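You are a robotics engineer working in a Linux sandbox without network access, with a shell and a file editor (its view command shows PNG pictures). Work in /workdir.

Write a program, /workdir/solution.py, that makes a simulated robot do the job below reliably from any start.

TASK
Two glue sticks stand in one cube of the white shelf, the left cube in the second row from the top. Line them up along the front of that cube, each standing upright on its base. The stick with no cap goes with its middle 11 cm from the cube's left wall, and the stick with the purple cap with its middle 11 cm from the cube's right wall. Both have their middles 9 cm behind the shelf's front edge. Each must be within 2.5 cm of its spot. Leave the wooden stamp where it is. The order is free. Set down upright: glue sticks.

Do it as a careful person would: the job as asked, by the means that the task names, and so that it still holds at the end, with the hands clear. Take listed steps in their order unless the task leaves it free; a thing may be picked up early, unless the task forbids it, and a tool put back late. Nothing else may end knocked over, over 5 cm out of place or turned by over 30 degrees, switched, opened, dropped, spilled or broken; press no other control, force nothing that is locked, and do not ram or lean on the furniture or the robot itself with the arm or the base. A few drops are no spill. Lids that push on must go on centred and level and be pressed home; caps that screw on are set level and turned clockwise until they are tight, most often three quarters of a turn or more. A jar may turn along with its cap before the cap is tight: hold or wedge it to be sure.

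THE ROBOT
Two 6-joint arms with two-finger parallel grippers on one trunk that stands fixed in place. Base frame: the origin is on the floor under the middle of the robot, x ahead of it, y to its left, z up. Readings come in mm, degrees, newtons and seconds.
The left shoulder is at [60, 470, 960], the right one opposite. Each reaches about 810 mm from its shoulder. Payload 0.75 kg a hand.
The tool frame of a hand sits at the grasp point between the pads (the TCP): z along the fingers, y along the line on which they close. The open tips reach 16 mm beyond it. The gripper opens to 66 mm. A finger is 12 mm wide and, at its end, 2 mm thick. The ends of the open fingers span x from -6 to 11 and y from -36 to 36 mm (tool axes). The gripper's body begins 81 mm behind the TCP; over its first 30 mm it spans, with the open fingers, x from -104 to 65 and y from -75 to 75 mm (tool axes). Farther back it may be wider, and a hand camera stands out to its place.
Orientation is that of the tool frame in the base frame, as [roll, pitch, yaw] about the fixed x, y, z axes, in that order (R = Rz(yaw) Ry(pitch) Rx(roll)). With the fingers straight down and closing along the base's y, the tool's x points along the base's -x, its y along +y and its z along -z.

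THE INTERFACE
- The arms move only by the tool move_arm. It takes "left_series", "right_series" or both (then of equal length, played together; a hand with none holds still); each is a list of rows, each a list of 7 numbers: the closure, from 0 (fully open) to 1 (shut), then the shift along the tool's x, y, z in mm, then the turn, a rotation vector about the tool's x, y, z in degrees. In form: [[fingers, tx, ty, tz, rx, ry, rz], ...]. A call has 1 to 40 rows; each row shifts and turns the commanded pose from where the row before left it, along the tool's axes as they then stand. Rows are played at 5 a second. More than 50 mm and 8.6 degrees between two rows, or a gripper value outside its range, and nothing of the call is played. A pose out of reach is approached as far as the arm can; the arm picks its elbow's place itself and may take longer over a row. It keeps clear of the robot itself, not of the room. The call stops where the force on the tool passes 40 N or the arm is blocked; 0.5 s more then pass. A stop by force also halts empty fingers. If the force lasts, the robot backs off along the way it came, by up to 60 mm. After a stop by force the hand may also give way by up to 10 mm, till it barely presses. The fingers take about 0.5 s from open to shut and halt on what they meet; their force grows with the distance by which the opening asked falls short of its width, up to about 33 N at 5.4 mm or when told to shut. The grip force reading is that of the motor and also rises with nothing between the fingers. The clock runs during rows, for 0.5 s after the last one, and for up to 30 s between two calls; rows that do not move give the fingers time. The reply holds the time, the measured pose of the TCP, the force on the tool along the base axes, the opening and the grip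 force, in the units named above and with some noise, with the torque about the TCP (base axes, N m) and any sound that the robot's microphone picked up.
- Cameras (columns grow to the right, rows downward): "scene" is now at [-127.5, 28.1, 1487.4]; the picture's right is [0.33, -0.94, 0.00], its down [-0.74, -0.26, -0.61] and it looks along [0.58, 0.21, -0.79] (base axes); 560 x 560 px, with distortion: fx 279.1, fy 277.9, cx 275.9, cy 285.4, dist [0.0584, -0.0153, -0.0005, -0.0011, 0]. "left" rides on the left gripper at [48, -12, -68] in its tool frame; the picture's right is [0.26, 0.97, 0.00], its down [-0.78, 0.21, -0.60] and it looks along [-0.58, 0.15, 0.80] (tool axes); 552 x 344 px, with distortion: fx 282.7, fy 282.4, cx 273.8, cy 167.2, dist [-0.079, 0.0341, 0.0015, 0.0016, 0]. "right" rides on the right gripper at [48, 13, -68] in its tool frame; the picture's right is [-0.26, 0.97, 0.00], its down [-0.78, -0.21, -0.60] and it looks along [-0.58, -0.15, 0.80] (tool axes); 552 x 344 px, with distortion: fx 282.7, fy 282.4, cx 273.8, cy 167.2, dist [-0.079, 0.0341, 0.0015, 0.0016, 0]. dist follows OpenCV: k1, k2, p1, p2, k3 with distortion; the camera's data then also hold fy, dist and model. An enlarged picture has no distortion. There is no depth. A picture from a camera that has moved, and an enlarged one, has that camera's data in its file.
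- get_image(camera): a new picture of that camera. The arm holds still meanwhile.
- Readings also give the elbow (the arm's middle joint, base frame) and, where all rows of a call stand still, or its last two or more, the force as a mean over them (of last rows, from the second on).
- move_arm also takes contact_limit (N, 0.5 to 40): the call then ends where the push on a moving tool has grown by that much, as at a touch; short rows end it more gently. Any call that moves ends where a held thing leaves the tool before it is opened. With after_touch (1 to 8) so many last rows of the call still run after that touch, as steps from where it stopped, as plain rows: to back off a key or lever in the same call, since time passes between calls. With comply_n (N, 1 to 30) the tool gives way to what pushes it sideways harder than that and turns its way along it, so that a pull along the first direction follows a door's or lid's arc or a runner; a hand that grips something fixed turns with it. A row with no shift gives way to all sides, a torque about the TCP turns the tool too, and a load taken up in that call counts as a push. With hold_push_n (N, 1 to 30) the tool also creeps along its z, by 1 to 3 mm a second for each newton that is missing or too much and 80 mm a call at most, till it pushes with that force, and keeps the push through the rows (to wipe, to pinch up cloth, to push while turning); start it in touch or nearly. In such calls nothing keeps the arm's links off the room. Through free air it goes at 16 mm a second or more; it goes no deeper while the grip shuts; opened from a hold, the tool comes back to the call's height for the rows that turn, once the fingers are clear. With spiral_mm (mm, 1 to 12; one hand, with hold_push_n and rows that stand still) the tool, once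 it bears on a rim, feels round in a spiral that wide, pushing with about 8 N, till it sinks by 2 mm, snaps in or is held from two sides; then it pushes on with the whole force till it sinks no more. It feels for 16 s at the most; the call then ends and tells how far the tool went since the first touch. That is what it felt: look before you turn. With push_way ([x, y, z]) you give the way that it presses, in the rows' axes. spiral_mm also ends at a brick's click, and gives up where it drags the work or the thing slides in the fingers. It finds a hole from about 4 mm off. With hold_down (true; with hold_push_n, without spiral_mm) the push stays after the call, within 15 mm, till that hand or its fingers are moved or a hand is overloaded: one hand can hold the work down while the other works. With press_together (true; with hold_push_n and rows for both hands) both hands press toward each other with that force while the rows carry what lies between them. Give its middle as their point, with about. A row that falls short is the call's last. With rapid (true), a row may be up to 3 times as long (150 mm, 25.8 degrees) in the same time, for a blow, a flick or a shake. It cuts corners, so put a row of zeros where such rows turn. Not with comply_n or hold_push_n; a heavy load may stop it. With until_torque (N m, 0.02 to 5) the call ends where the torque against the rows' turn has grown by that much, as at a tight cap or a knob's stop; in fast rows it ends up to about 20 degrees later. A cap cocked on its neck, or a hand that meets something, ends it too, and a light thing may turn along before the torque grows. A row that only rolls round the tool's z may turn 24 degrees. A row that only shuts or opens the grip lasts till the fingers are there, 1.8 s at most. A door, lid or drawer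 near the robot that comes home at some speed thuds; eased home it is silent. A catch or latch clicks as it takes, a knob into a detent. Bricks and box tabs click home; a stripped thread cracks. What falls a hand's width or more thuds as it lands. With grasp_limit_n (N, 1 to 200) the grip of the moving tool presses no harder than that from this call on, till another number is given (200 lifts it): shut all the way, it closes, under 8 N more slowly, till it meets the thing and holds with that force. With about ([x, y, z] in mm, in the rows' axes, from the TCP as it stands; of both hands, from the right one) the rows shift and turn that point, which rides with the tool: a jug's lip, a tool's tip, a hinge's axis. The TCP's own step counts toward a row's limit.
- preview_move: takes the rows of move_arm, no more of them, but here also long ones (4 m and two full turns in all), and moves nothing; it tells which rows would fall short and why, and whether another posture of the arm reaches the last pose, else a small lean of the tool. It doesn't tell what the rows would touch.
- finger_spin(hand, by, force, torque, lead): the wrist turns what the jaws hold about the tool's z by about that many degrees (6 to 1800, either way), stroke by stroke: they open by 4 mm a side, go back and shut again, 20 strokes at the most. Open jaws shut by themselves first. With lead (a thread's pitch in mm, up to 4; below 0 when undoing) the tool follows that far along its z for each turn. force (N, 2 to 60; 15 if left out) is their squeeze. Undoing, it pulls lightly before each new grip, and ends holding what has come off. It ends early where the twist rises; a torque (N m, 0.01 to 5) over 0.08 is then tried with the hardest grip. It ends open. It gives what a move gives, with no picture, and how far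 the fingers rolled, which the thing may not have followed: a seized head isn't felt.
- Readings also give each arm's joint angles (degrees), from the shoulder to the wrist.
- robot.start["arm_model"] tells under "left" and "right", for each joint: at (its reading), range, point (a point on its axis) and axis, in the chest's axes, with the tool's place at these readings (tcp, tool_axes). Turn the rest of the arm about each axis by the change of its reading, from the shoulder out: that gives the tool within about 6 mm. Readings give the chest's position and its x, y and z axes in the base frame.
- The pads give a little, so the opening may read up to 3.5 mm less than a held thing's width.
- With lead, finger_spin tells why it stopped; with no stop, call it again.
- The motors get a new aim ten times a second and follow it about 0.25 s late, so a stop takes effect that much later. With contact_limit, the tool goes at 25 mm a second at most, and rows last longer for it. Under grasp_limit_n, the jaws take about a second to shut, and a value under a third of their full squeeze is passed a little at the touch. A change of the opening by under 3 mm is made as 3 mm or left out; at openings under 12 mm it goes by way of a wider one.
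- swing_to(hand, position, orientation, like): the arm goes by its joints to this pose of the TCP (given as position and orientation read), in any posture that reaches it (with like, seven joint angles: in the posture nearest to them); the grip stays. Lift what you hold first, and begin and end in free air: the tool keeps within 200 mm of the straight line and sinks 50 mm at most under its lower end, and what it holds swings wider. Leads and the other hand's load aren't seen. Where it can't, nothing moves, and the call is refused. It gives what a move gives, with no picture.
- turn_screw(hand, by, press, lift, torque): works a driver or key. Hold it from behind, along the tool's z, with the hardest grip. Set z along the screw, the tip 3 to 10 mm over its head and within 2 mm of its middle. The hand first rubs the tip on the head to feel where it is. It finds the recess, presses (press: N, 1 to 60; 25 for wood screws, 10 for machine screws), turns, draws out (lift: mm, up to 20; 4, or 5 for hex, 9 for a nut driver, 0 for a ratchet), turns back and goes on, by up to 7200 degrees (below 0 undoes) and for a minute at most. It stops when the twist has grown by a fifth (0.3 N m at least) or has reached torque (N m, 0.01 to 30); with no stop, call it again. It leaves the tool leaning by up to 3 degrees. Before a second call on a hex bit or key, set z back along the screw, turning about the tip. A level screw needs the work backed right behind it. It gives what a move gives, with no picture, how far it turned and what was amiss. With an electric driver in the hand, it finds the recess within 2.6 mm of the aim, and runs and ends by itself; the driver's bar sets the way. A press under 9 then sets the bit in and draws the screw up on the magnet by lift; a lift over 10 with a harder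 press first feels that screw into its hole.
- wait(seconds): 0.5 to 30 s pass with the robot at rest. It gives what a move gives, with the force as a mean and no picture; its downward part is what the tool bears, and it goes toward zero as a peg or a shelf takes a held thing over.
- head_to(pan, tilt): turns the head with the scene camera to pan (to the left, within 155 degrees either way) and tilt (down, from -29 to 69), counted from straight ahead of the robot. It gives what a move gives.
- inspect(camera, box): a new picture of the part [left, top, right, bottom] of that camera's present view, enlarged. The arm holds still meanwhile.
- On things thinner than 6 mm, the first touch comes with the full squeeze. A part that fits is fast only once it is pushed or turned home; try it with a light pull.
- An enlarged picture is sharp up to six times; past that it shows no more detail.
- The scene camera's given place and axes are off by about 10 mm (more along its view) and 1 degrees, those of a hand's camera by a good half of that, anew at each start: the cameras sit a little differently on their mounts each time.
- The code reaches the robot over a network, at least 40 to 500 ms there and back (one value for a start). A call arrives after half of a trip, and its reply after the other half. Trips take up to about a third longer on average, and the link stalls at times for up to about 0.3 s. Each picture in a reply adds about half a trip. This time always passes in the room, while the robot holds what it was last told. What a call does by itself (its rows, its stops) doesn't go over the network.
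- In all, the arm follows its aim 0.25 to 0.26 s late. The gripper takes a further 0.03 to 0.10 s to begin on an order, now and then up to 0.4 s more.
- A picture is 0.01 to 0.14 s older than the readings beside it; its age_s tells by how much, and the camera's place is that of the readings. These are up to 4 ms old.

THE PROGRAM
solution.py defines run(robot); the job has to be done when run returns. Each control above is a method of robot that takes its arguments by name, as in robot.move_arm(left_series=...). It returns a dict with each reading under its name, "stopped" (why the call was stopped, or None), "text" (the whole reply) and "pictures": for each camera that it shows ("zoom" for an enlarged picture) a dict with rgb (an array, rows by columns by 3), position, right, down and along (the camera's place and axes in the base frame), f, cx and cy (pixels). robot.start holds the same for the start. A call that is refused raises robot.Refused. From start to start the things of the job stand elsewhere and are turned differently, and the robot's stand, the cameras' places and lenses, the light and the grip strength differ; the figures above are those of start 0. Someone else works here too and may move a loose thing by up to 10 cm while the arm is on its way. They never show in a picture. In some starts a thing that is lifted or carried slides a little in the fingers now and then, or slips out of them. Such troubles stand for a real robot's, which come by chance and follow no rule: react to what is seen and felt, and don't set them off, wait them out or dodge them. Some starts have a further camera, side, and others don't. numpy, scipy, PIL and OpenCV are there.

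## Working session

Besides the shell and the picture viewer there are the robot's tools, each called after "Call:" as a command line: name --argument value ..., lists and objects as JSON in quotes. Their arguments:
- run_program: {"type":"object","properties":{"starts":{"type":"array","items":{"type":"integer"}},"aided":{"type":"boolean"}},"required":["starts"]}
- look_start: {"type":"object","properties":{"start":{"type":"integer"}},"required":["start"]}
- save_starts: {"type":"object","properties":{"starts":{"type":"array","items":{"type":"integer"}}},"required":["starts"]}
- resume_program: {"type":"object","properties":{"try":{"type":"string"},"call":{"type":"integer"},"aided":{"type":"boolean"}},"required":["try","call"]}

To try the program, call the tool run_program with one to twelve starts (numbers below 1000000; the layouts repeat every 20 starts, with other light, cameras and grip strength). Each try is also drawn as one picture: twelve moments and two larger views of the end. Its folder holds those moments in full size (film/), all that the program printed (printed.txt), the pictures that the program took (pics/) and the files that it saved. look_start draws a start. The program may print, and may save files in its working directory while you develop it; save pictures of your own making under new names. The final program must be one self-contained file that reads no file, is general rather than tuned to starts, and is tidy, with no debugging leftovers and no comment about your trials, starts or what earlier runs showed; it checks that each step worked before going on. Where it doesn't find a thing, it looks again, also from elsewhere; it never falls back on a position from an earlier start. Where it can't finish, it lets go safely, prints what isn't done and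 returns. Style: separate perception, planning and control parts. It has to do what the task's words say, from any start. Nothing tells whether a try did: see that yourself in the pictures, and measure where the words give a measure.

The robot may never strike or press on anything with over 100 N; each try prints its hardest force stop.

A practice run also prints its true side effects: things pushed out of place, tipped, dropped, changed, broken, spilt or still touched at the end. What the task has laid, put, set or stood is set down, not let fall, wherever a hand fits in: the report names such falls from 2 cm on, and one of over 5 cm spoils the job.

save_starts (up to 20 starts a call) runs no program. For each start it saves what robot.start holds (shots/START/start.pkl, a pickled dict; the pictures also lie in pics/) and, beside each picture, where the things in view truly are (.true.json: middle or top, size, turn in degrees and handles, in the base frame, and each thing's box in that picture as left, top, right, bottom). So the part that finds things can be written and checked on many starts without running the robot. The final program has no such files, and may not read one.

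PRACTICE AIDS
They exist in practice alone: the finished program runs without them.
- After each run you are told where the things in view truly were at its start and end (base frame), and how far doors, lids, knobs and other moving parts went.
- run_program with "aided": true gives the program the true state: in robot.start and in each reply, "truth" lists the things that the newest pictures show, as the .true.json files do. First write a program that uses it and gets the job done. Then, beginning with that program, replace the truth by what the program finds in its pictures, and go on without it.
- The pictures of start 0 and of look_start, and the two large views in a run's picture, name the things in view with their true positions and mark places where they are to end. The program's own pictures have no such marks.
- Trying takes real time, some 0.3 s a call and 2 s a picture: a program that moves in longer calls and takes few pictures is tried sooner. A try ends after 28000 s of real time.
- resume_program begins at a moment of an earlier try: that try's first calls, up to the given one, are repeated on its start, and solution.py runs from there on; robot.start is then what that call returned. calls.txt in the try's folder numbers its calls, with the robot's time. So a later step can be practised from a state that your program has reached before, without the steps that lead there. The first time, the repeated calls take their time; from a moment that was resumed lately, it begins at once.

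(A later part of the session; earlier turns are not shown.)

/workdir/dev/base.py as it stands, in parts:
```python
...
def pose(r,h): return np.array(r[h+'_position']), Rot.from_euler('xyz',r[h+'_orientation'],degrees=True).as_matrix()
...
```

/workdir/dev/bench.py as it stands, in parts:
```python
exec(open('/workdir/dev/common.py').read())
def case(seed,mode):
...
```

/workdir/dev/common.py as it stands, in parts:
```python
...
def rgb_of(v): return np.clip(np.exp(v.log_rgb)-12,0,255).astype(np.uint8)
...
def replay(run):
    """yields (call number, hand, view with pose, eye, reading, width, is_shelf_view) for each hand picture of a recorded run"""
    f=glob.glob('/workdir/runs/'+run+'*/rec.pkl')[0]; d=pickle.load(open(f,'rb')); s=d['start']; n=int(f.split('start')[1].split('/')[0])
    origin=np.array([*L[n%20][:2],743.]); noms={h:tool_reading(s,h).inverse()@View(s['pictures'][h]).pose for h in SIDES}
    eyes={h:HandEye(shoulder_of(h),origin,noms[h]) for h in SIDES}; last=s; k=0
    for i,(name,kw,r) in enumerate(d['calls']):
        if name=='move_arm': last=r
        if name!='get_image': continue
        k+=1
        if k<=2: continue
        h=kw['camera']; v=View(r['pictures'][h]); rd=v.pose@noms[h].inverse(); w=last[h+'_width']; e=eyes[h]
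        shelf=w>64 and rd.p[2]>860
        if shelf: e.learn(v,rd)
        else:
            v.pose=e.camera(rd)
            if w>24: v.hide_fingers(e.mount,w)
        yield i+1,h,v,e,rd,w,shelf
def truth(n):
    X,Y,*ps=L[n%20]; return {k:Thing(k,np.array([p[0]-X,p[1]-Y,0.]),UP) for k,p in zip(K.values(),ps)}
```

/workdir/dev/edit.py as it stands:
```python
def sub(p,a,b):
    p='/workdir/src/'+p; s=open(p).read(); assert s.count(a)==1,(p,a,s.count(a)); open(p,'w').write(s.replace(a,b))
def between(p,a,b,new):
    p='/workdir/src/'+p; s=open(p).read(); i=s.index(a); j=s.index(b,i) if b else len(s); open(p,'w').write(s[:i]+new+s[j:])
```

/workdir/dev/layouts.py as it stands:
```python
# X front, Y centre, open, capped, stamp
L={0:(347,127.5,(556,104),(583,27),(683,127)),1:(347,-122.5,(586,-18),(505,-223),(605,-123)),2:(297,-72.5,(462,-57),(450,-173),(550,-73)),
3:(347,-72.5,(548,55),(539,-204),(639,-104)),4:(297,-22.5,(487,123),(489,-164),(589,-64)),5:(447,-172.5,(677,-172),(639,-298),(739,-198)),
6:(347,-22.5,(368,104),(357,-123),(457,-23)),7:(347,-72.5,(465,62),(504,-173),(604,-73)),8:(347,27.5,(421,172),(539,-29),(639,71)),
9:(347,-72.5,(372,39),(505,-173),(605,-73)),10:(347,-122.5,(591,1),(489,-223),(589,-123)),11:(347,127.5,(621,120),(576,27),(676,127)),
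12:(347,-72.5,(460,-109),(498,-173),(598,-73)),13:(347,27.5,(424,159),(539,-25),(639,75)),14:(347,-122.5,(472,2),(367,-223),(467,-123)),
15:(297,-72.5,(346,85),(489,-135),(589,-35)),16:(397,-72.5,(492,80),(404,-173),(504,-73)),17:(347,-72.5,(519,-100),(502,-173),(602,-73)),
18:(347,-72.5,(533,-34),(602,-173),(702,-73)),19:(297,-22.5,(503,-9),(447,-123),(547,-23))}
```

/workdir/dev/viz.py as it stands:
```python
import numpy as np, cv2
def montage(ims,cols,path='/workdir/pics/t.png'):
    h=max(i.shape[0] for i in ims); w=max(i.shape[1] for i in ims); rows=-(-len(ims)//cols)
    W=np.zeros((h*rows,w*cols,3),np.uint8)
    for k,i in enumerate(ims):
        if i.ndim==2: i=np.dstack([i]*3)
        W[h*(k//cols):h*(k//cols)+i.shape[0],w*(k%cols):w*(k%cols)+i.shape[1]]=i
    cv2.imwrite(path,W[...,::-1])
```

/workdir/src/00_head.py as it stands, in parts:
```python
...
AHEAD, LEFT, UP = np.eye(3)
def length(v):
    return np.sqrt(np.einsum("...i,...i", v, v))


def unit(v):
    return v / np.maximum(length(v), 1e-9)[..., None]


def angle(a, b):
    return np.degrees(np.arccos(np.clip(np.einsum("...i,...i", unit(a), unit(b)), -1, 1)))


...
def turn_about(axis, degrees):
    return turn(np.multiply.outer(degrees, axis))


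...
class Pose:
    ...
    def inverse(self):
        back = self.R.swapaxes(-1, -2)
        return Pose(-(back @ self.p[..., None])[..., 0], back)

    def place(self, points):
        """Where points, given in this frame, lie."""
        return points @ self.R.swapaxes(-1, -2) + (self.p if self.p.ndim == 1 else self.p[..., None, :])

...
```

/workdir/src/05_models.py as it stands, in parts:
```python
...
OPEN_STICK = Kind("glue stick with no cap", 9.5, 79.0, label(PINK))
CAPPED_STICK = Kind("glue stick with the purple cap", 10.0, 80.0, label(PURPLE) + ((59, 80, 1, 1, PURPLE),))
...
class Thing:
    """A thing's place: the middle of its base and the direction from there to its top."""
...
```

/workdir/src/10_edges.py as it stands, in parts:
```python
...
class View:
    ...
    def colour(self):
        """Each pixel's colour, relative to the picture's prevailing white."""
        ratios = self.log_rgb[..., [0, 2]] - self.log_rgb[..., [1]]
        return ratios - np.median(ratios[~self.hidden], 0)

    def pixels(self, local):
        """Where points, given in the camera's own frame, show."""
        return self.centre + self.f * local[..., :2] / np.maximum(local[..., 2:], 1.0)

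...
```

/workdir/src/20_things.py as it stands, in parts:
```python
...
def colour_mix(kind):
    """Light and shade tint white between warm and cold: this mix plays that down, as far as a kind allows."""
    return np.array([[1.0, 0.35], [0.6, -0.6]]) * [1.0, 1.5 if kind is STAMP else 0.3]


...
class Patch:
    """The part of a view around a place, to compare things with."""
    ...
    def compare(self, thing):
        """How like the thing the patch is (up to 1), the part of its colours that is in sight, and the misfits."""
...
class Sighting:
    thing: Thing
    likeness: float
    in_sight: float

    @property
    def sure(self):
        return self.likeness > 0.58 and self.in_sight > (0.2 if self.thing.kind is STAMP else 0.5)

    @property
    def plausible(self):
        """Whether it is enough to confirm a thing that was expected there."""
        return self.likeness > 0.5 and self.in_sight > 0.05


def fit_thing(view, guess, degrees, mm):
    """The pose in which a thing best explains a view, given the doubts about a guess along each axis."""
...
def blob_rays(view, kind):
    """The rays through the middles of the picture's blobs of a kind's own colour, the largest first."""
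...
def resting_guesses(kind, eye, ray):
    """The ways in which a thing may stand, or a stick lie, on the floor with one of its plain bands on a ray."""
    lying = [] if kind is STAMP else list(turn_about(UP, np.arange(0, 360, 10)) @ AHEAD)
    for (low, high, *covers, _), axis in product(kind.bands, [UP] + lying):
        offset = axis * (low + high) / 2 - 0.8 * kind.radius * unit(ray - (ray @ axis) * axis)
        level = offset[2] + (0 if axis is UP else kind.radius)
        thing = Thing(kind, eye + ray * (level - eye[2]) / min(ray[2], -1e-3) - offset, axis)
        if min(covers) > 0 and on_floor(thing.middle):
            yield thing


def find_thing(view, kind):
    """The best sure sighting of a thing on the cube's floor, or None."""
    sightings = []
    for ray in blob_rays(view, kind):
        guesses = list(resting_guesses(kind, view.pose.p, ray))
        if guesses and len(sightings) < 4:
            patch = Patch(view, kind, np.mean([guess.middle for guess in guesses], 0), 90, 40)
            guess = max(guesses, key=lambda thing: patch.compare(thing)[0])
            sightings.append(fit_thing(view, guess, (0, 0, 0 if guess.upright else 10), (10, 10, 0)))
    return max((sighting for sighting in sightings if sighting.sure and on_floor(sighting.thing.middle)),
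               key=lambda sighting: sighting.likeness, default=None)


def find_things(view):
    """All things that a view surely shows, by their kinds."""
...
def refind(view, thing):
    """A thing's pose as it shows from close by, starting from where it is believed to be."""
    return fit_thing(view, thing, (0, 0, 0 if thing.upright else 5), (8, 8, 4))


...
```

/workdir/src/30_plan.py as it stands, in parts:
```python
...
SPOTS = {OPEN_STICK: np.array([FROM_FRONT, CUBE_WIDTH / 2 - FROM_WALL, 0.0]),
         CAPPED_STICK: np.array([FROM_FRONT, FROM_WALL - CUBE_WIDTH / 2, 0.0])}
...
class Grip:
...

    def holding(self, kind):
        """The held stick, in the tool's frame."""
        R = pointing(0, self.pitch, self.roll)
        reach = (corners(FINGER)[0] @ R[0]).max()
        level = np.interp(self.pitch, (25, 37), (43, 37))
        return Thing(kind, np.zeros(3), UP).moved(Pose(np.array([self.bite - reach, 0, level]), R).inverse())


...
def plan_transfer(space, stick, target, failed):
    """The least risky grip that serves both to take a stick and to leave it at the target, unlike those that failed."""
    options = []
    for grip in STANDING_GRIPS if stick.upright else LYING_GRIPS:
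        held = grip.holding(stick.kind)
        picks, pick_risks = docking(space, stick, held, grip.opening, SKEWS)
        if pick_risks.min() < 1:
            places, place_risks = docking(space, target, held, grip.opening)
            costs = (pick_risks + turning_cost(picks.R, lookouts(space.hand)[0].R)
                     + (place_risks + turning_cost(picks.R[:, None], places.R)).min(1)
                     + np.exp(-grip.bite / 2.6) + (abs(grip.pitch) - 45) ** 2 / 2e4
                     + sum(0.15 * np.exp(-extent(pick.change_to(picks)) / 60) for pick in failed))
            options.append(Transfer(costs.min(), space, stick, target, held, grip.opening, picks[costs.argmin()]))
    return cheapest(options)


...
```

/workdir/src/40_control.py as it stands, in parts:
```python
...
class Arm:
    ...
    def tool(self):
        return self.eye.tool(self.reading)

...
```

Call:
run_program --starts '[60,62,65]' --aided true

```text
start 60: the program ran to its end; ended at 255 s after 166 calls; force stops 0; side effects: none; picture: runs/016_start60/film.png
truly, at the start (base frame, mm): glue stick middle [556.0, 104.0, 784.0], turned -10.0 degrees; second left craft shelf cube top [539.0, 128.0, 743.0], turned -90.0 degrees; glue stick middle [583.0, 27.0, 784.0], turned -90.0 degrees; tall glass middle [467.0, 192.0, 1170.0], turned -84.0 degrees; glue middle [556.0, 104.0, 811.0], slid to 8.0 (shut 0.0, open 20.0); glue stick knob middle [556.0, 104.0, 747.0], turned to 720.0 degrees (shut 0.0, open 1800.0); construction paper middle [475.0, -235.0, 744.0], its own corners [[414.0, -112.0, 744.0], [385.0, -340.0, 744.0], [536.0, -358.0, 744.0], [564.0, -130.0, 744.0]], 100% lying open; construction paper middle [468.0, -230.0, 744.0], its own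 corners [[390.0, -117.0, 744.0], [394.0, -346.0, 744.0], [546.0, -343.0, 744.0], [542.0, -114.0, 744.0]], 100% lying open; construction paper middle [461.0, -225.0, 743.0], its own corners [[393.0, -105.0, 743.0], [377.0, -334.0, 743.0], [529.0, -344.0, 743.0], [545.0, -116.0, 743.0]], 100% lying open; construction paper middle [454.0, -220.0, 743.0], its own corners [[372.0, -110.0, 743.0], [384.0, -338.0, 743.0], [536.0, -331.0, 743.0], [524.0, -102.0, 743.0]], 100% lying open; glue cap middle [583.0, 27.0, 813.0], turned -90.0 degrees; food box middle [439.0, -227.0, 1126.0], turned -90.0 degrees; art brush middle [475.0, 173.0, 1222.0], turned -67.0 degrees; art brush middle [480.0, 207.0, 1220.0], turned 11.0 degrees; art brush middle [485.0, 180.0, 1222.0], turned -35.0 degrees; art brush middle [489.0, 197.0, 1222.0], turned 13.0 degrees
truly, at the end (base frame, mm): glue stick middle [440.0, 185.0, 784.0], turned 85.0 degrees; second left craft shelf cube top [539.0, 128.0, 743.0], turned -90.0 degrees; glue stick middle [438.0, 68.0, 784.0], turned -80.0 degrees; food box middle [439.0, -227.0, 1126.0], turned -90.0 degrees; lid middle [439.0, -227.0, 1155.0], turned -90.0 degrees; glue middle [440.0, 185.0, 811.0], slid to 8.0 (shut 0.0, open 20.0); tall glass middle [467.0, 192.0, 1170.0], turned -84.0 degrees; glue stick knob middle [440.0, 185.0, 747.0], turned to 720.1 degrees (shut 0.0, open 1800.0); glue cap middle [438.0, 68.0, 813.0], turned -80.0 degrees; construction paper middle [454.0, -220.0, 743.0], its own corners [[372.0, -110.0, 743.0], [384.0, -338.0, 743.0], [536.0, -331.0, 743.0], [524.0, -102.0, 743.0]], 100% lying open; construction paper middle [461.0, -225.0, 743.0], its own corners [[393.0, -105.0, 743.0], [377.0, -334.0, 743.0],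 [529.0, -344.0, 743.0], [545.0, -116.0, 743.0]], 100% lying open; construction paper middle [468.0, -230.0, 744.0], its own corners [[390.0, -117.0, 744.0], [394.0, -346.0, 744.0], [546.0, -343.0, 744.0], [542.0, -114.0, 744.0]], 100% lying open; art brush middle [480.0, 207.0, 1220.0], turned 11.0 degrees; construction paper middle [475.0, -235.0, 744.0], its own corners [[414.0, -112.0, 744.0], [385.0, -340.0, 744.0], [536.0, -358.0, 744.0], [564.0, -130.0, 744.0]], 100% lying open; art brush middle [475.0, 173.0, 1222.0], turned -67.0 degrees; art brush middle [489.0, 197.0, 1222.0], turned 13.0 degrees
truly, parts that move: glue slides from 0 (shut) to 20 (open) mm: 8 at the start, 8 to 8 on the way, 8 at the end; glue stick knob turns from 0 (shut) to 1800 (open) degrees: 720 at the start, 720 to 720.1 on the way, 720.1 at the end; glue stick knob turns from 0 (shut) to 1800 (open) degrees: 720 at the start, 720 to 720 on the way, 720 at the end; glue stick knob turns from 0 (shut) to 1800 (open) degrees: -0 at the start, -0 to -0 on the way, 0 at the end; glue stick knob turns from 0 (shut) to 1800 (open) degrees: 720 at the start, 720 to 720 on the way, 720 at the end; glue stick knob turns from 0 (shut) to 1800 (open) degrees: 720 at the start, 720 to 720 on the way, 720 at the end; glue stick knob turns from 0 (shut) to 1800 (open) degrees: 720 at the start, 720 to 720 on the way, 720 at the end; glue stick knob turns from 0 (shut) to 1800 (open) degrees: 720 at the start, 720 to 720 on the way, 720 at the end
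Looking again: (injected) the thing left the tool.
Looking again: the glue stick with no cap is not where it was.
Both glue sticks stand on their spots.
calls 166 cpu 31

start 62: the program ran to its end; ended at 244 s after 156 calls; force stops 0; side effects: none; picture: runs/016_start62/film.png
truly, at the start (base frame, mm): glue stick middle [462.0, -57.0, 784.0], turned -165.0 degrees; second left craft shelf cube top [489.0, -73.0, 743.0], turned -90.0 degrees; glue stick middle [450.0, -173.0, 784.0], turned -90.0 degrees; tall glass middle [417.0, -8.0, 1170.0], turned -84.0 degrees; glue cap middle [450.0, -173.0, 813.0], turned -90.0 degrees; art brush middle [425.0, -28.0, 1222.0], turned -67.0 degrees; glue middle [462.0, -57.0, 811.0], slid to 8.0 (shut 0.0, open 20.0); art brush middle [430.0, 7.0, 1220.0], turned 11.0 degrees; art brush middle [439.0, -3.0, 1222.0], turned 13.0 degrees; food box middle [389.0, -428.0, 1126.0], turned -90.0 degrees; lid middle [389.0, -428.0, 1155.0], turned -90.0 degrees; glue stick knob middle [450.0, -173.0, 747.0], turned to -0.0 degrees (shut 0.0, open 1800.0); glue stick knob middle [462.0, -57.0, 747.0], turned to 720.0 degrees (shut 0.0, open 1800.0); star stamp middle [550.0, -73.0, 756.0], turned -90.0 degrees; ball of yarn middle [545.0, -427.0, 1135.0], turned -89.0 degrees; construction paper middle [404.0, -420.0, 743.0], its own corners [[322.0, -310.0, 743.0], [334.0, -538.0, 743.0], [486.0, -531.0, 743.0], [474.0, -302.0, 743.0]], 100% lying open
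truly, at the end (base frame, mm): glue stick middle [390.0, -14.0, 784.0], turned -63.0 degrees; second left craft shelf cube top [489.0, -73.0, 743.0], turned -90.0 degrees; glue stick middle [390.0, -130.0, 784.0], turned -90.0 degrees; food box middle [389.0, -428.0, 1126.0], turned -90.0 degrees; lid middle [389.0, -428.0, 1155.0], turned -90.0 degrees; glue cap middle [390.0, -130.0, 813.0], turned -90.0 degrees; glue stick knob middle [390.0, -130.0, 747.0], turned to 0.0 degrees (shut 0.0, open 1800.0); construction paper middle [404.0, -420.0, 743.0], its own corners [[322.0, -310.0, 743.0], [334.0, -538.0, 743.0], [486.0, -531.0, 743.0], [474.0, -302.0, 743.0]], 100% lying open; construction paper middle [411.0, -425.0, 743.0], its own corners [[343.0, -305.0, 743.0], [327.0, -534.0, 743.0], [479.0, -545.0, 743.0], [495.0, -316.0, 743.0]], 100% lying open; construction paper middle [418.0, -430.0, 744.0], its own corners [[340.0, -317.0, 744.0], [344.0, -546.0, 744.0], [496.0, -543.0, 744.0], [492.0, -314.0, 744.0]], 100% lying open; glue middle [390.0, -14.0, 811.0], slid to 8.0 (shut 0.0, open 20.0); construction paper middle [425.0, -435.0, 744.0], its own corners [[364.0, -312.0, 744.0], [335.0, -540.0, 744.0], [486.0, -558.0, 744.0], [514.0, -330.0, 744.0]], 100% lying open; tall glass middle [417.0, -8.0, 1170.0], turned -84.0 degrees; glue stick knob middle [390.0, -14.0, 747.0], turned to 719.3 degrees (shut 0.0, open 1800.0); art brush middle [425.0, -28.0, 1222.0], turned -67.0 degrees; ball of yarn middle [545.0, -427.0, 1135.0], turned -89.0 degrees
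truly, parts that move: glue slides from 0 (shut) to 20 (open) mm: 8 at the start, 8 to 8 on the way, 8 at the end; glue stick knob turns from 0 (shut) to 1800 (open) degrees: -0 at the start, -0 to -0 on the way, -0 at the end; glue stick knob turns from 0 (shut) to 1800 (open) degrees: 720 at the start, 720 to 720 on the way, 720 at the end; glue stick knob turns from 0 (shut) to 1800 (open) degrees: -0 at the start, -0 to -0 on the way, -0 at the end; glue stick knob turns from 0 (shut) to 1800 (open) degrees: 720 at the start, 720 to 720 on the way, 720 at the end; glue stick knob turns from 0 (shut) to 1800 (open) degrees: 720 at the start, 720 to 720 on the way, 720 at the end; glue stick knob turns from 0 (shut) to 1800 (open) degrees: 720 at the start, 720 to 720 on the way, 720 at the end; glue stick knob turns from 0 (shut) to 1800 (open) degrees: 720 at the start, 720 to 720 on the way, 720 at the end
Looking again: (injected) the thing left the tool.
Both glue sticks stand on their spots.
calls 156 cpu 39

start 65: the program ran to its end; ended at 749 s after 338 calls; force stops 0; side effects: none; picture: runs/016_start65/film.png
truly, at the start (base frame, mm): glue stick middle [677.0, -172.0, 784.0], turned -167.0 degrees; second left craft shelf cube top [639.0, -172.0, 743.0], turned -90.0 degrees; glue stick middle [639.0, -298.0, 784.0], turned -90.0 degrees; tall glass middle [567.0, -108.0, 1170.0], turned -84.0 degrees; food box middle [539.0, -527.0, 1126.0], turned -90.0 degrees; glue cap middle [639.0, -298.0, 813.0], turned -90.0 degrees; lid middle [539.0, -527.0, 1155.0], turned -90.0 degrees; art brush middle [575.0, -127.0, 1222.0], turned -67.0 degrees; art brush middle [580.0, -93.0, 1220.0], turned 11.0 degrees; glue stick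 knob middle [639.0, -298.0, 747.0], turned to -0.0 degrees (shut 0.0, open 1800.0); art brush middle [589.0, -103.0, 1222.0], turned 13.0 degrees; construction paper middle [554.0, -520.0, 743.0], its own corners [[472.0, -410.0, 743.0], [484.0, -638.0, 743.0], [636.0, -631.0, 743.0], [624.0, -402.0, 743.0]], 100% lying open; glue middle [677.0, -172.0, 811.0], slid to 8.0 (shut 0.0, open 20.0); construction paper middle [561.0, -525.0, 743.0], its own corners [[493.0, -405.0, 743.0], [477.0, -634.0, 743.0], [629.0, -644.0, 743.0], [645.0, -416.0, 743.0]], 100% lying open; construction paper middle [568.0, -530.0, 744.0], its own corners [[490.0, -417.0, 744.0], [494.0, -646.0, 744.0], [646.0, -643.0, 744.0], [642.0, -414.0, 744.0]], 100% lying open; construction paper middle [575.0, -535.0, 744.0], its own corners [[514.0, -412.0, 744.0], [485.0, -640.0, 744.0], [636.0, -658.0, 744.0], [664.0, -430.0, 744.0]], 100% lying open
truly, at the end (base frame, mm): glue stick middle [537.0, -114.0, 784.0], turned 154.0 degrees; second left craft shelf cube top [639.0, -172.0, 743.0], turned -90.0 degrees; glue stick middle [536.0, -232.0, 784.0], turned -70.0 degrees; glue cap middle [536.0, -232.0, 813.0], turned -70.0 degrees
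truly, parts that move: glue stick knob turns from 0 (shut) to 1800 (open) degrees: -0 at the start, -0 to 720 on the way, 719.9 at the end; glue slides from 0 (shut) to 20 (open) mm: 8 at the start, 8 to 8 on the way, 8 at the end; glue stick knob turns from 0 (shut) to 1800 (open) degrees: -0 at the start, -0 to -0 on the way, -0 at the end; glue stick knob turns from 0 (shut) to 1800 (open) degrees: 720 at the start, 720 to 720 on the way, 720 at the end; glue stick knob turns from 0 (shut) to 1800 (open) degrees: 720 at the start, 720 to 720 on the way, 720 at the end; glue stick knob turns from 0 (shut) to 1800 (open) degrees: 720 at the start, 720 to 720 on the way, 720 at the end; glue stick knob turns from 0 (shut) to 1800 (open) degrees: 720 at the start, 720 to 720 on the way, 720 at the end; glue stick knob turns from 0 (shut) to 1800 (open) degrees: 719.9 at the start, 719.9 to 719.9 on the way, 719.9 at the end
Looking again: (injected) the thing left the tool.
Looking again: the glue stick with no cap is not where it was.
Looking again: the glue stick with no cap is not where it was.
Looking again: the glue stick with no cap is not where it was.
Looking again: the glue stick with no cap is not where it was.
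Looking again: the glue stick with no cap is not where it was.
Looking again: the glue stick with no cap is not where it was.
Looking again: the glue stick with no cap is not where it was.
Both glue sticks stand on their spots.
calls 338 cpu 275
```

```bash
cd /workdir && python3 dev/summ.py 016 | uniq | cut -c1-260
```

```text
016_start60 cube 360 128 s353 e11 L64ocs e13 L58o 
  #16 l o(211,-24)>(90,59) c0.01 o50 h10 p45 aim[-2  1  1] aim[-2  2  1] w17.7 ih(1 0.0 0 t0)g21 
   !! #41 carry RAISED Setback('(injected) the thing left the tool') e16 e10 L62ocs(LYING) 
  a145  #49 l o(102,-15)>(90,59) c0.51 o50 h-21 p45 aim[ 2 -1 -1] 
   !! #61 aim RAISED Setback('the glue stick with no cap is not where it was') L66ocs(LYING) 
  a145  #67 l o(102,-15)>(90,59) c0.55 o50 h-49 p65 aim[-2  0 -2] aim[-2  0  0] w18.0 ih(-0 0.1 1 t0)g20 ih(-2 0.0 4 t0)g25 ih(-2 0.0 4 t0)g2 e10 L63ocs 
  #119 l c(239,-102)>(90,-59) c0.09 o50 h-20 p31 e10 aim[-2  1  1] aim[-3  2  1] w17.4 ih(1 0.1 -1 t0)g20 ih(2 0.0 -1 t0)g22 ih(2 -0.1 -1 t0)g1 e10 L64ocs
016_start62 cube 292 -76 s328 e10 L70ocs L60oc 
  #16 r o(167,14)>(90,59) c0.02 o50 h-0 p37 aim[-4  2 -1] aim[-5  2  0] w17.7 ih(1 -0.2 1 t0)g17 
   !! #37 carry RAISED Setback('(injected) the thing left the tool') e18 L70ocs(LYING) 
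  #46 r c(156,-100)>(90,-59) c0.06 o50 h-30 p37 aim[-4  0 -1] aim[-4  0  0] w17.7 ih(1 -0.2 2 t0)g20 ih(1 -0.1 2 t0)g17 ih(1 -0.1 2 t0)g-0 L70ocs(LYING) 
  a-152  #84 r o(104,133)>(90,59) c0.60 o50 h42 p38 aim[-6  2 -2] aim[-6  1 -2] w18.0 ih(1 -0.5 2 t0)g17 ih(1 -0.5 2 t0)g20 ih(1 -0.3 2 t0)g-1 L68ocs
016_start65 cube 451 -172 s368 e10 L53ocs e13 L51ocs 
  #16 r o(234,-1)>(90,59) c0.01 o50 h10 p45 aim[-2  3  1] aim[-3  3  1] w17.8 e13 ih(1 0.2 1 t0)g21 e10 
   !! #41 carry RAISED Setback('(injected) the thing left the tool') e14 e10 L53ocs(LYING) 
  a152  #51 r o(174,-41)>(90,59) c0.51 o50 h-35 p52 
   !! #61 aim RAISED Setback('the glue stick with no cap is not where it was') e9 e11 L53ocs(LYING) 
  a77  #68 r o(60,52)>(42,-12) c0.82 o50 h91 p60 e12 
   !! #78 aim RAISED Setback('the glue stick with no cap is not where it was') e9 L56ocs(LYING) 
  a75  #84 r o(61,52)>(42,-12) c0.83 o36 h75 p75 e12 
   !! #97 aim RAISED Setback('the glue stick with no cap is not where it was') e10 L55ocs(LYING) 
  a77  #105 r o(60,52)>(42,-12) c0.85 o50 h56 p60 e12 aim[-2 -1  1] 
   !! #118 aim RAISED Setback('the glue stick with no cap is not where it was') e10 L54ocs(LYING) 
  a71  #125 r o(51,62)>(42,-12) c0.91 o50 h92 p75 e11 
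   !! #137 aim RAISED Setback('the glue stick with no cap is not where it was') e11 L55ocs(LYING) 
  a64  #144 r o(50,62)>(42,-12) c0.90 o50 h36 p60 e11 aim[-2 -3  5] 
   !! #156 aim RAISED Setback('the glue stick with no cap is not where it was') e9 L55ocs(LYING) 
  a64  #163 r o(51,63)>(42,-12) c0.98 o36 h64 p75 
   !! #176 aim RAISED Setback('the glue stick with no cap is not where it was') e10 L55ocs(LYING) 
  a64  #184 r o(51,62)>(42,-12) c1.01 o66.0 h29 p60 e11 aim[-3 -3  6] aim[-3 -2  6] w17.3 ih(-7 -1.4 0 t-2)g11 ih(-10 -2.4 3 t-2)g16 ih(-11 -1.8 2 t-2)g-2 e10 L56ocs(LYING) 
  a71  #224 r o(42,-13)>(90,59) c0.62 o66.0 h-67 p65 e11 aim[-1 -1 -1] aim[-2  0  0] w18.1 ih(1 -0.2 -3 t0)g21 ih(0 0.1 -3 t0)g22 ih(0 0.1 -3 t0)g2 e12 L56ocs 
  #292 r c(194,-125)>(90,-59) c0.08 o50 h-40 p37 e11 aim[0 1 2] aim[0 1 2] w17.3 ih(2 0.0 0 t0)g20 ih(2 0.1 0 t0)g25 ih(2 0.2 1 t0)g1 L55ocs
```

```bash
cd /workdir; grep -h -B1 "aim RAISED" runs/016_start6[05]/log.txt | grep -v "RAISED\|--"; grep "#5[0-9] refind open" runs/016_start65/log.txt; python3 - <<'E'
exec(open('/workdir/dev/common.py').read())
ims=[]
for run,ks in (('016_start60',(61,)),('016_start65',(61,78,97,118,137,156,176,201))):
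    d=pickle.load(open(f'/workdir/runs/{run}/rec.pkl','rb')); last=None
    for i,(name,k,r) in enumerate(d['calls'],1):
        if name=='get_image':
            if run.endswith('65') and 45<i<230:
                t=[x for x in r['truth'] if x['name'] in('glue',)]; t=t and t[0]['middle']
                if t!=last: print(i,t,end='; '); last=t
            if i in ks or (ks[-1]==201 and 201<i<206 and len(ims)<9):
                im=cv2.resize(r['pictures'][k['camera']]['rgb'],None,fx=.7,fy=.7); cv2.putText(im,f'{run} {i}',(5,20),0,0.6,(0,0,255),2); ims.append(im)
montage(ims,3,'/tmp/a.png')
E
```

```text
#61 refind open[101.5 -16.6   9.3]ax[-81.  59.   0.] L0.50 v1.0  (0.1s)
#61 refind open[176.5 -43.9   7.2]ax[-88.  48.   0.] L-71.13 v1.0  (0.1s)
#78 refind open[55.8 53.6  7.9]ax[31. 95.  0.] L0.36 v0.2  (0.1s)
#97 refind open[57.  52.2 10.9]ax[66. 75.  0.] L0.81 v1.0  (0.1s)
#118 refind open[47.5 62.6  9.6]ax[44. 90.  0.] L0.87 v0.6  (0.1s)
#137 refind open[46.8 62.3  9.5]ax[70. 72.  0.] L0.83 v1.0  (0.1s)
#156 refind open[42.9 63.3 13.2]ax[62. 79.  0.] L0.86 v0.7  (0.1s)
#176 refind open[46.4 62.4  8.4]ax[73. 69.  0.] L0.86 v1.0  (0.1s)
#57 refind open[175.5 -41.4  10.3]ax[-87.  49.   0.] L0.70 v1.0  (0.1s)Traceback (most recent call last):
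  File "<stdin>", line 8, in <module>
KeyError: 'middle'
```

View /tmp/a.png

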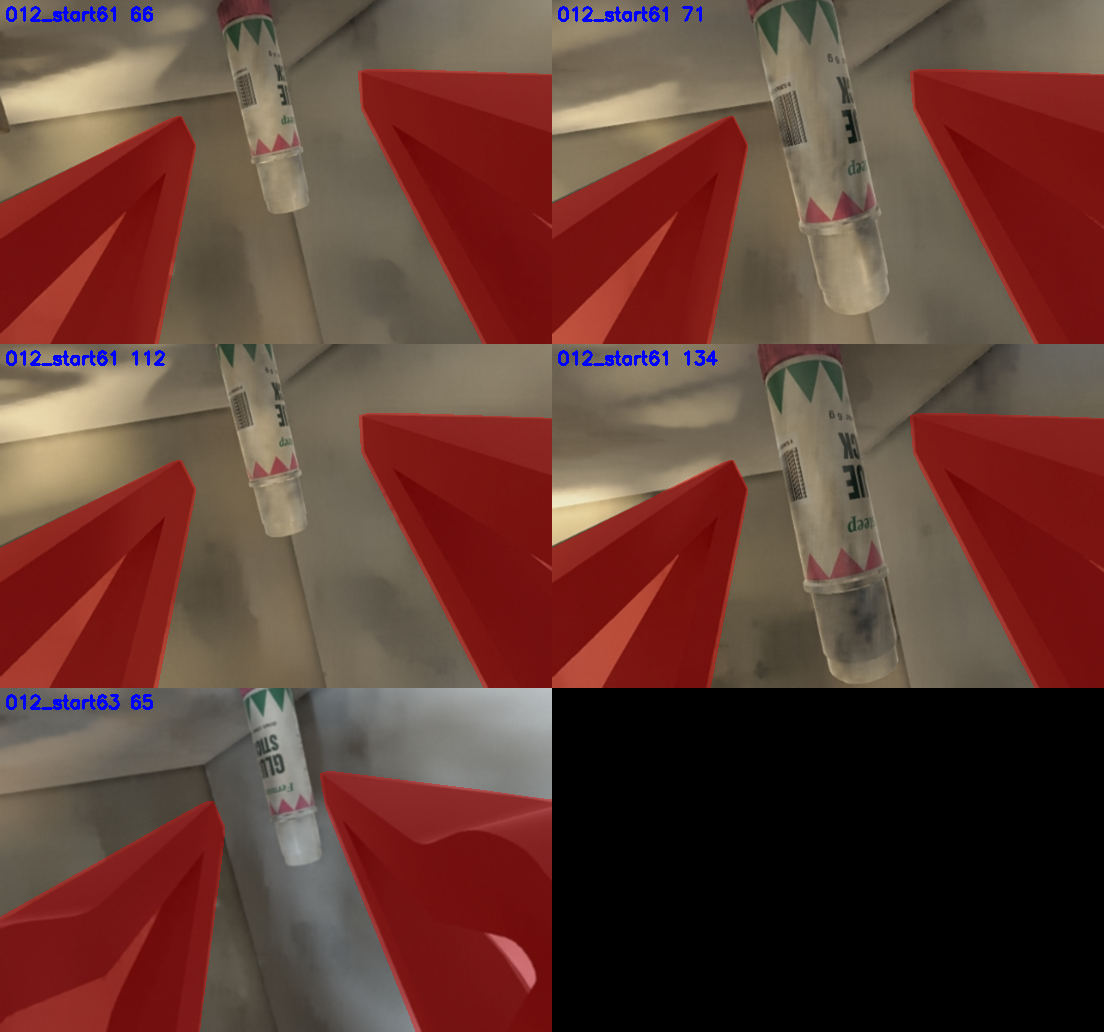

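```bash
cd /workdir && python3 - <<'E'
exec(open('/workdir/dev/common.py').read())
ims=[]
for run,ks in (('016_start60',(61,)),('016_start65',(57,61,78,97,118,137,156,176))):
    d=pickle.load(open(f'/workdir/runs/{run}/rec.pkl','rb')); last=None
    if run.endswith('60'): print(d['start']['truth'][0])
    for i,(name,k,r) in enumerate(d['calls'],1):
        if name=='get_image':
            if run.endswith('65') and 45<i<230:
                t=[[v for kk,v in x.items() if kk.startswith(('middle','turn','pos'))] for x in r['truth'] if x['name']=='glue stick']; t=t and t[0]
                if t!=last: print(i,t,end='; '); last=t
            if i in ks:
                im=cv2.resize(r['pictures'][k['camera']]['rgb'],None,fx=.6,fy=.6); cv2.putText(im,f'{run} {i}',(5,20),0,0.6,(0,0,255),2); ims.append(im)
montage(ims,3,'/tmp/b.png')
E
```

```text
{'name': 'glue stick', 'centre': [556.0, 104.0, 784.0], 'size': [19.0, 19.0, 66.0], 'yaw': -10.0, 'tilt': 0, 'foot_top_z': [751.0, 817.0]}
51 []; 
```

View /tmp/b.png

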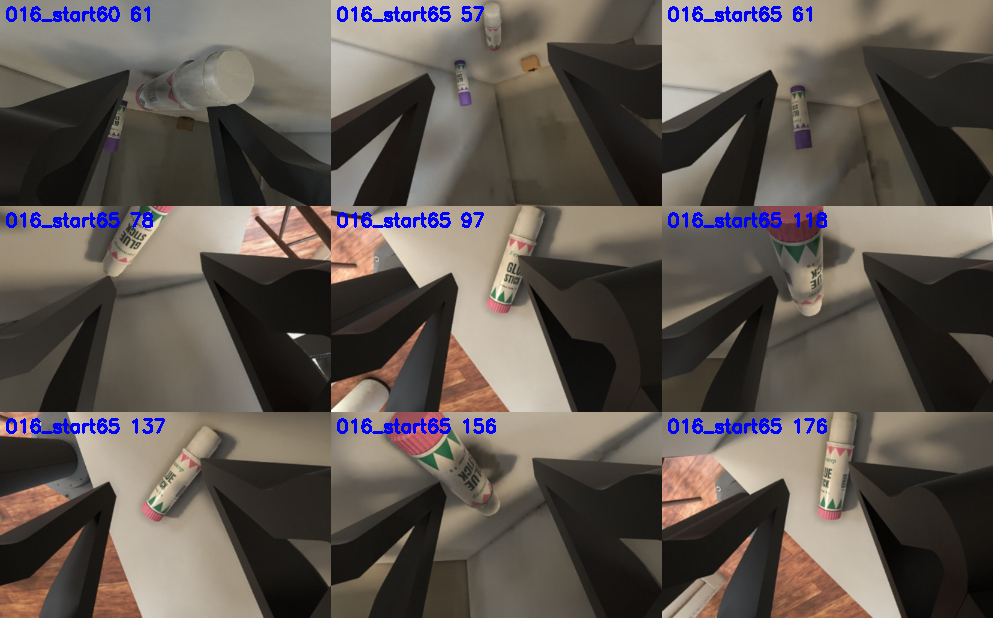

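```bash
cd /workdir && python3 - <<'E'
exec(open('/workdir/dev/common.py').read())
d=pickle.load(open(f'/workdir/runs/016_start65/rec.pkl','rb')); last=None; o=np.array([447,-172.5,743])
for i,(name,k,r) in enumerate(d['calls'],1):
    if 45<i<230:
        t=[x for x in r.get('truth',[]) if x['name']=='glue stick' and x['tilt']>5]; g=[x for x in r.get('truth',[]) if x['name']=='glue']
        t=t and (list(np.array(t[0]['centre'])-o),t[0]['yaw'],t[0]['tilt'])
        if t and t!=last: print(i,np.array(t[0]),t[1:],end='; '); last=t
print()
for i in range(56,66):
    name,k,r=d['calls'][i-1]
    if name=='move_arm': print(i,r['clock'],np.array(r['right_position'])-o,r['right_ft_force'],len(k['right_series']))
E
grep "^#\(5[1-9]\|6[0-8]\) " runs/016_start65/log.txt | grep -v refind | cut -c1-170
```

```text
46 [138.  -21.5  10. ] (-119.0, 90); 60 [87.  79.5 10. ] (-48.0, 90); 116 [84.  82.5 10. ] (-48.0, 90); 117 [78.  89.5 10. ] (-48.0, 90); 199 [72.  98.5  9. ] (128.0, 90); 200 [70.  95.5 13. ] (125.0, 91); 201 [72.  97.5 20. ] (128.0, 89); 203 [53.  60.5 34. ] (132.0, 91); 204 [43.  30.5 36. ] (138.0, 92); 205 [50.  27.5 35. ] (150.0, 92); 206 [57.  25.5 26. ] (157.0, 92); 208 [54.  23.5 21. ] (158.0, 92); 209 [54.  22.5 17. ] (157.0, 92); 210 [55.  22.5 14. ] (157.0, 92); 211 [55.  23.5 11. ] (157.0, 92); 212 [55.  23.5 10. ] (160.0, 90); 213 [55.  24.5  9. ] (160.0, 90); 217 [55.  24.5 10. ] (160.0, 90); 
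56 102.7 [ 31.2  36.2 117.8] [-9.5, -13.9, 3.4] 4
58 105.1 [ 32.4  36.4 117.5] [-2.6, -2.6, 3.6] 3
59 106.9 [78.9 22.6 89.4] [-12.9, -14.4, 3.2] 5
60 108.5 [119.    7.7  65.5] [-17.4, -16.5, 4.6] 4
62 110.9 [119.1   6.4 110.3] [-1.8, -0.4, -8.5] 6
63 113.2 [ 30.7 -15.4 108. ] [11.1, 13.4, -7.6] 5
64 115.0 [-55.3 -18.9 137.6] [8.7, 10.2, -8.5] 5
65 116.5 [-109.4  -34.4  179.1] [5.9, 13.3, -3.8] 4
#51 learn 53.3 [-0.8 -0.3  0.   4.8  0.9  2.8 -0.   0.1  0.1 -0.1  8.3 -7.8  0.1] m[-7.   3.  -0.3] (0.1s)
#51 find_things capped[ 193.7 -125.5    0. ] open[174.5 -41.1   9.5]ax[-88.  47.   0.] stamp[291.6 -25.    0. ]  (0.2s)
#51 survey  tool [-151.1  -71.7  207.5]h18 p64 gap 0.0 w65.9 (0.5s)
#51 plan_next right open[174.5 -41.1   9.5]ax[-88.  47.   0.]->open[90.  58.8  0. ] cost 0.51 open 50 pick [141.7 -24.   19.7]h-35 p52 held open[-22.9  -0.   30.8]ax[ 79.
#51 plan_hover [ 31.6  16.8 112. ]h-20 p45  (0.0s)
#51 route path mid [-114.4  -55.6  168.6]h28 p59  (0.0s)
#52 pass_through  err [ 1.4 -0.8  0.3 -0.1  1.5  8.3] (0.0s)
#53 pass_through  err [-0.1 -0.4 -0.1  0.1  0.7  1.2] (0.0s)
#54 pass_through  err [ 0.4  0.5 -0.1  0.5 -0.6 -0.7] (0.0s)
#55 pass_through  err [-0.3  0.3 -0.2 -0.2 -1.1  0. ] (0.0s)
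#56 pass_through  err [ 0.2  0.1  0.2 -1.   2.  -0.8] (0.0s)
#58 route path mid [74.6  6.2 84.7]h-27 p48  (0.0s)
#59 pass_through  err [-0.1  0.   0.6 -1.9  2.5  0.7] (0.0s)
#60 pass_through  err [ 0.2  0.  -0.1 -0.1  1.1 -0.3] (0.0s)
#60 approach  tool [116.4  -5.2  58.8]h-35 p52 gap 0.0 w50.5 (0.3s)
#61 aim RAISED Setback('the glue stick with no cap is not where it was')
#61 take RAISED Setback('the glue stick with no cap is not where it was')
#62 pass_through  err [-0.4  0.7  0.2 -0.4 -0.  -9. ] (0.0s)
#62 settle  err [-0.4  0.7  0.2 -0.5 -0.  -8.9] (0.0s)
#62 route path mid [-73.6 -41.2 144.5]h-6 p46  (0.4s)
#63 pass_through  err [ 0.1 -0.4 -0.5  2.8 -3.1  4.9] (0.0s)
#64 pass_through  err [ 0.3 -0.8 -0.2 -0.2  0.7  2.6] (0.0s)
#65 pass_through  err [ 0.  -0.7  0.2 -0.8  3.3  3.5] (0.0s)
#66 pass_through  err [ -1.4   1.5   0.4  -0.3  -1.9 -10.6] (0.0s)
#68 learn 52.9 [-0.8 -0.3  0.   4.8  0.9  2.8 -0.1  0.1  0.1 -0.1  8.6 -7.7 -0. ] m[-6.8  3.  -0.8] (0.1s)
#68 find_things capped[ 193.7 -125.5    0. ] open[60.3 52.1  9.5]ax[23. 97.  0.] stamp[292.2 -24.8   0. ]  (0.2s)
#68 survey  tool [-150.7  -71.8  207.8]h19 p64 gap 0.0 w65.6 (0.9s)
#68 plan_next right open[60.3 52.1  9.5]ax[23. 97.  0.]->open[ 41.5 -12.1   9.5]ax[34. 94.  0.] cost 0.82 open 50 pick [69.2 94.  20. ]h91 p60 held open[ 42.5   0.  -12.4
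#68 plan_hover [-38.9  51.2 112. ]h20 p45  (0.0s)
#68 route path mid [-94.2  -9.7 159.4]h20 p54  (0.0s)
```

```bash
cd /workdir && python3 - <<'E'
exec(open('/workdir/dev/common.py').read())
ims=[]
for i,h,v,e,rd,w,shelf in replay('016_start65'):
    if i in (68,144):
        k=OPEN_STICK
        for ray in blob_rays(v,k):
            gs=list(resting_guesses(k,v.pose.p,ray))
            if not gs: continue
            patch=Patch(v,k,np.mean([g.middle for g in gs],0),90,40); sc=np.array([patch.compare(g)[0] for g in gs]); o=np.argsort(-sc)[:5]
            print(i,[(gs[j].base.round().tolist(),round(np.degrees(np.arctan2(gs[j].axis[1],gs[j].axis[0]))),round(sc[j],3)) for j in o])
            for a in (30,40,50,60,80):
                g=Thing(k,gs[o[0]].base,turn_about(UP,a)@AHEAD); s=fit_thing(v,g,(0,0,10),(10,10,0)); print(a,s.thing.base,round(np.degrees(np.arctan2(s.thing.axis[1],s.thing.axis[0]))),round(s.likeness,2))
        c=v.pixels(v.pose.inverse().place(np.array([80,80,10.]))).astype(int)
        sl=(slice(max(c[1]-50,0),c[1]+50),slice(c[0]-50,c[0]+50))
        ims.append(cv2.resize(rgb_of(v)[sl],None,fx=3,fy=3)); ims.append(cv2.resize(np.clip(128+200*(v.colour@colour_mix(k))[...,0][sl]-80*v.hidden[sl],0,255).astype(np.uint8),None,fx=3,fy=3))
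    if i>144: break
montage(ims,4,'/tmp/b.png')
E
```

```text
68 [([61.0, 48.0, 9.0], 90, np.float64(0.479)), ([62.0, 49.0, 10.0], 100, np.float64(0.459)), ([54.0, 59.0, 10.0], -30, np.float64(0.449)), ([56.0, 59.0, 10.0], -40, np.float64(0.447)), ([60.0, 47.0, 10.0], 80, np.float64(0.442))]
30 [58.3 53.4  9.5] 26 0.88
40 [58.5 53.   9.5] 35 0.9
50 [58.7 52.6  9.5] 44 0.92
60 [59.2 52.3  9.5] 54 0.89
80 [60.2 52.1  9.5] 75 0.84
144 [([52.0, 58.0, 10.0], 90, np.float64(0.504)), ([53.0, 59.0, 9.0], 100, np.float64(0.492)), ([51.0, 57.0, 10.0], 80, np.float64(0.486)), ([46.0, 69.0, 10.0], -30, np.float64(0.45)), ([49.0, 56.0, 9.0], 70, np.float64(0.445))]
30 [48.9 64.   9.5] 22 0.88
40 [49.2 63.3  9.5] 35 0.9
50 [49.5 63.   9.5] 42 0.92
60 [50.  62.6  9.5] 55 0.89
80 [50.5 62.4  9.5] 67 0.9
```

View /tmp/b.png

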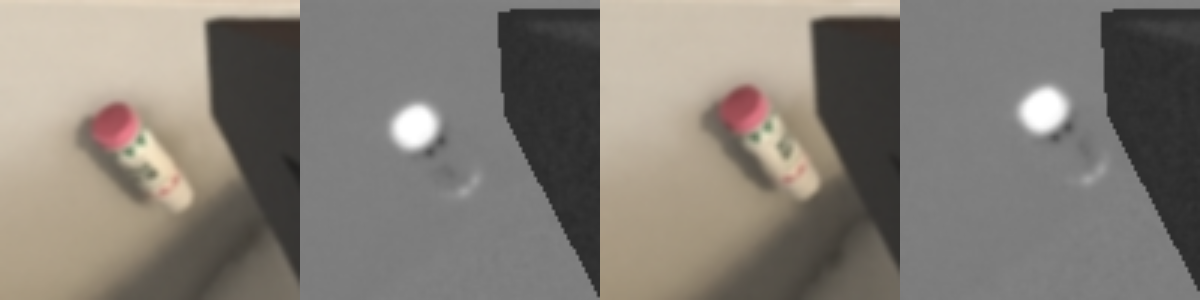

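```bash
cd /workdir && python3 - <<'E'
exec(open('dev/edit.py').read())
sub('20_things.py','''        offset = axis * (low + high) / 2 - 0.8 * kind.radius * unit(ray - (ray @ axis) * axis)
''','''        end_shows = low == 0 if ray @ axis > 0 else high == kind.height
        offset = axis * (low + high) / 2 - (0 if end_shows else 0.8) * kind.radius * unit(ray - (ray @ axis) * axis)
''')
E
cat > dev/check_find.py <<'E'
exec(open('/workdir/dev/common.py').read())
def true_things(r,n):
    o=np.array([*L[n%20][:2],743.]); T=r['truth']; g=lambda nm:[np.array(x['centre'])-o for x in T if x['name']==nm]; out={}
    for k,top in ((OPEN_STICK,g('glue')),(CAPPED_STICK,g('glue cap'))):
        for b in g('glue stick knob'):
            if top and 60<length(top[0]-b)<70: a=unit(top[0]-b); out[k]=Thing(k,b-4*a,a)
    return out
def one(run):
    n=int(run.split('start')[1]); d=pickle.load(open(f'/workdir/runs/{run}/rec.pkl','rb')); out=[]
    for i,h,v,e,rd,w,shelf in replay(run):
        if not shelf: continue
        T=true_things(d['calls'][i-1][2],n); F=find_things(v)
        for k,t in T.items():
            if k not in F: 
                if not t.upright: out.append(f'#{i}:miss(v{refind(v,t).in_sight:.1f})')
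                continue
            e,a=length(F[k].middle-t.middle),angle(F[k].axis,t.axis)
            if not t.upright or e>7: out.append('%s%.0f/%.0f'%('U' if t.upright else '',e,a)+(f'#{i}' if a>8 else ''))
    return run+' '+' '.join(out)
from multiprocessing import Pool
with Pool(2) as p: print('\n'.join(p.map(one,[f.split('/')[-1] for a in sys.argv[1:] for f in sorted(glob.glob('/workdir/runs/'+a+'*'))],1)))
E
OMP_NUM_THREADS=1 OPENBLAS_NUM_THREADS=1 python3 dev/check_find.py 015 016
```

```text
015_start60 1/1 1/1 1/1 1/1 1/1 1/0 1/1 1/1 1/0 1/1 1/1 1/1 1/1
015_start62 6/8 2/1
015_start65 
015_start67 
016_start60 2/1 2/2
016_start62 #46:miss(v1.0) 2/0
016_start65 1/0 2/1 2/1 3/3 1/2 3/3 5/8#125 1/2 2/1 2/1 1/2 6/9#184 2/0 3/2
```

```bash
cd /workdir && python3 - <<'E'
exec(open('dev/edit.py').read())
sub('20_things.py','''        if guesses and len(sightings) < 4:
            patch = Patch(view, kind, np.mean([guess.middle for guess in guesses], 0), 90, 40)
            guess = max(guesses, key=lambda thing: patch.compare(thing)[0])
            sightings.append(fit_thing(view, guess, (0, 0, 0 if guess.upright else 10), (10, 10, 0)))
''','''        if guesses and len(sightings) < 16:
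            patch = Patch(view, kind, np.mean([guess.middle for guess in guesses], 0), 90, 40)
            guesses.sort(key=lambda guess: -patch.compare(guess)[0])
            sightings += [fit_thing(view, guess, 0 if guess.upright else 20 * UP, (10, 10, 0)) for guess in guesses[:4]]
''')
sub('20_things.py','''(0, 0, 0 if thing.upright else 5), (8, 8, 4))''','''0 if thing.upright else 8 * UP, (8, 8, 4))''')
E
OMP_NUM_THREADS=1 OPENBLAS_NUM_THREADS=1 python3 dev/check_find.py 015 016
cat > dev/check_first.py <<'E'
exec(open('/workdir/dev/common.py').read())
def one(run):
    n=int(run.split('start')[1]); T=truth(n); out=[]; c=0; rnd=np.random.default_rng(n); false=[]
    for i,h,v,e,rd,w,shelf in replay(run):
        if w<24: break
        if shelf:
            F=find_things(v)
            out.append(''.join('-' if k not in F else ('L' if not F[k].upright else '')+'%.0f'%length(F[k].middle-t.middle) for k,t in T.items()))
        elif w<60:
            t=min((T[k] for k in SPOTS),key=lambda t:length(t.middle-e.tool(rd).p))
            for _ in range(6):
                g=Thing(t.kind,t.base+turn_about(UP,rnd.uniform(0,360))@AHEAD*rnd.uniform(25,70),UP); s=refind(v,g)
                if length(s.thing.middle-g.middle)<15 and s.in_sight>.05 and s.likeness>.25: false.append('%.2f(%.0f)'%(s.likeness,length(s.thing.middle-t.middle)))
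    return f'{n}:'+' '.join(out+false)
from multiprocessing import Pool
with Pool(2) as p: print(' | '.join(p.map(one,[f.split('/')[-1] for a in sys.argv[1:] for f in sorted(glob.glob('/workdir/runs/'+a+'*'))],1)))
E
OMP_NUM_THREADS=1 OPENBLAS_NUM_THREADS=1 python3 dev/check_first.py 009 010 011 012 013
```

```text
015_start60 1/1 1/1 1/1 1/1 1/1 1/0 1/1 1/1 1/0 1/1 1/1 1/1 1/1
015_start62 2/0 2/1
015_start65 
015_start67 
016_start60 1/1 1/1
016_start62 1/0 2/1
016_start65 1/0 2/1 2/1 3/3 1/2 2/2 2/1 1/2 2/1 2/1 1/2 2/0 2/0 2/1
44:-30 -13 21- | 55:-42 255 | 56:-01 112 | 58:243 222 | 40:112 12- | 41:331 222 0.45(36) | 43:230 -22 | 45:443 653 | 46:111 111 0.40(31) 0.41(31) | 48:-32 231 120 233 | 50:321 -12 0.33(37) | 51:111 32- -2- --- 225 2-- 0.43(32) | 47:441 322 0.30(17) 0.33(26) | 49:221 132 0.32(62) | 52:230 232 | 53:232 222 | 54:321 220 | 57:221 232 | 59:333 223 | 60:221 2-- | 61:322 222 | 62:122 22- | 63:230 -66 0.43(29) | 64:231 -32 | 65:321 432 | 66:312 221 | 67:331 -13 0.41(27) | 68:121 232 | 69:221 233 | 70:321 321 | 71:433 43- 0.37(30) | 72:231 231 | 73:231 246 0.43(26) 0.41(20)
```

```bash
cd /workdir && python3 - <<'E'
exec(open('dev/edit.py').read())
sub('30_plan.py','''                     + np.exp(-grip.bite / 2.6) + (abs(grip.pitch) - 45) ** 2 / 2e4
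''','''                     + grip.weakness + 0.15 * (picks.R[..., 1] @ stick.axis) ** 2
''')
sub('30_plan.py','''    def holding(self, kind):
''','''    @property
    def weakness(self):
        return np.exp(-self.bite / 2.6) + (abs(self.pitch) - 45) ** 2 / 2e4

    def holding(self, kind):
''')
E
OMP_NUM_THREADS=1 OPENBLAS_NUM_THREADS=1 timeout 575 python3 dev/bench.py moved "range(100)" | cut -c1-200
```

```text
ok  11 X347 Y128 no cap (240,-32): [l h10 p53>(90,59) c0.16 !approach] [l h-10 p37>(90,59) c0.27] 10s
FAIL 43 X347 Y-72 le cap (282,-120): 8s
ok  60 X347 Y128 no cap (257,-79): [l h-10 p53>(90,59) c0.21 !approach] [l h-10 p53>(90,59) c0.36 !approach] [l h-10 p53>(90,59) c0.51 !approach] [l h-10 p53>(90,59) c0.66 !approach] [l h-30 p31>(90,5
99 of 100
```

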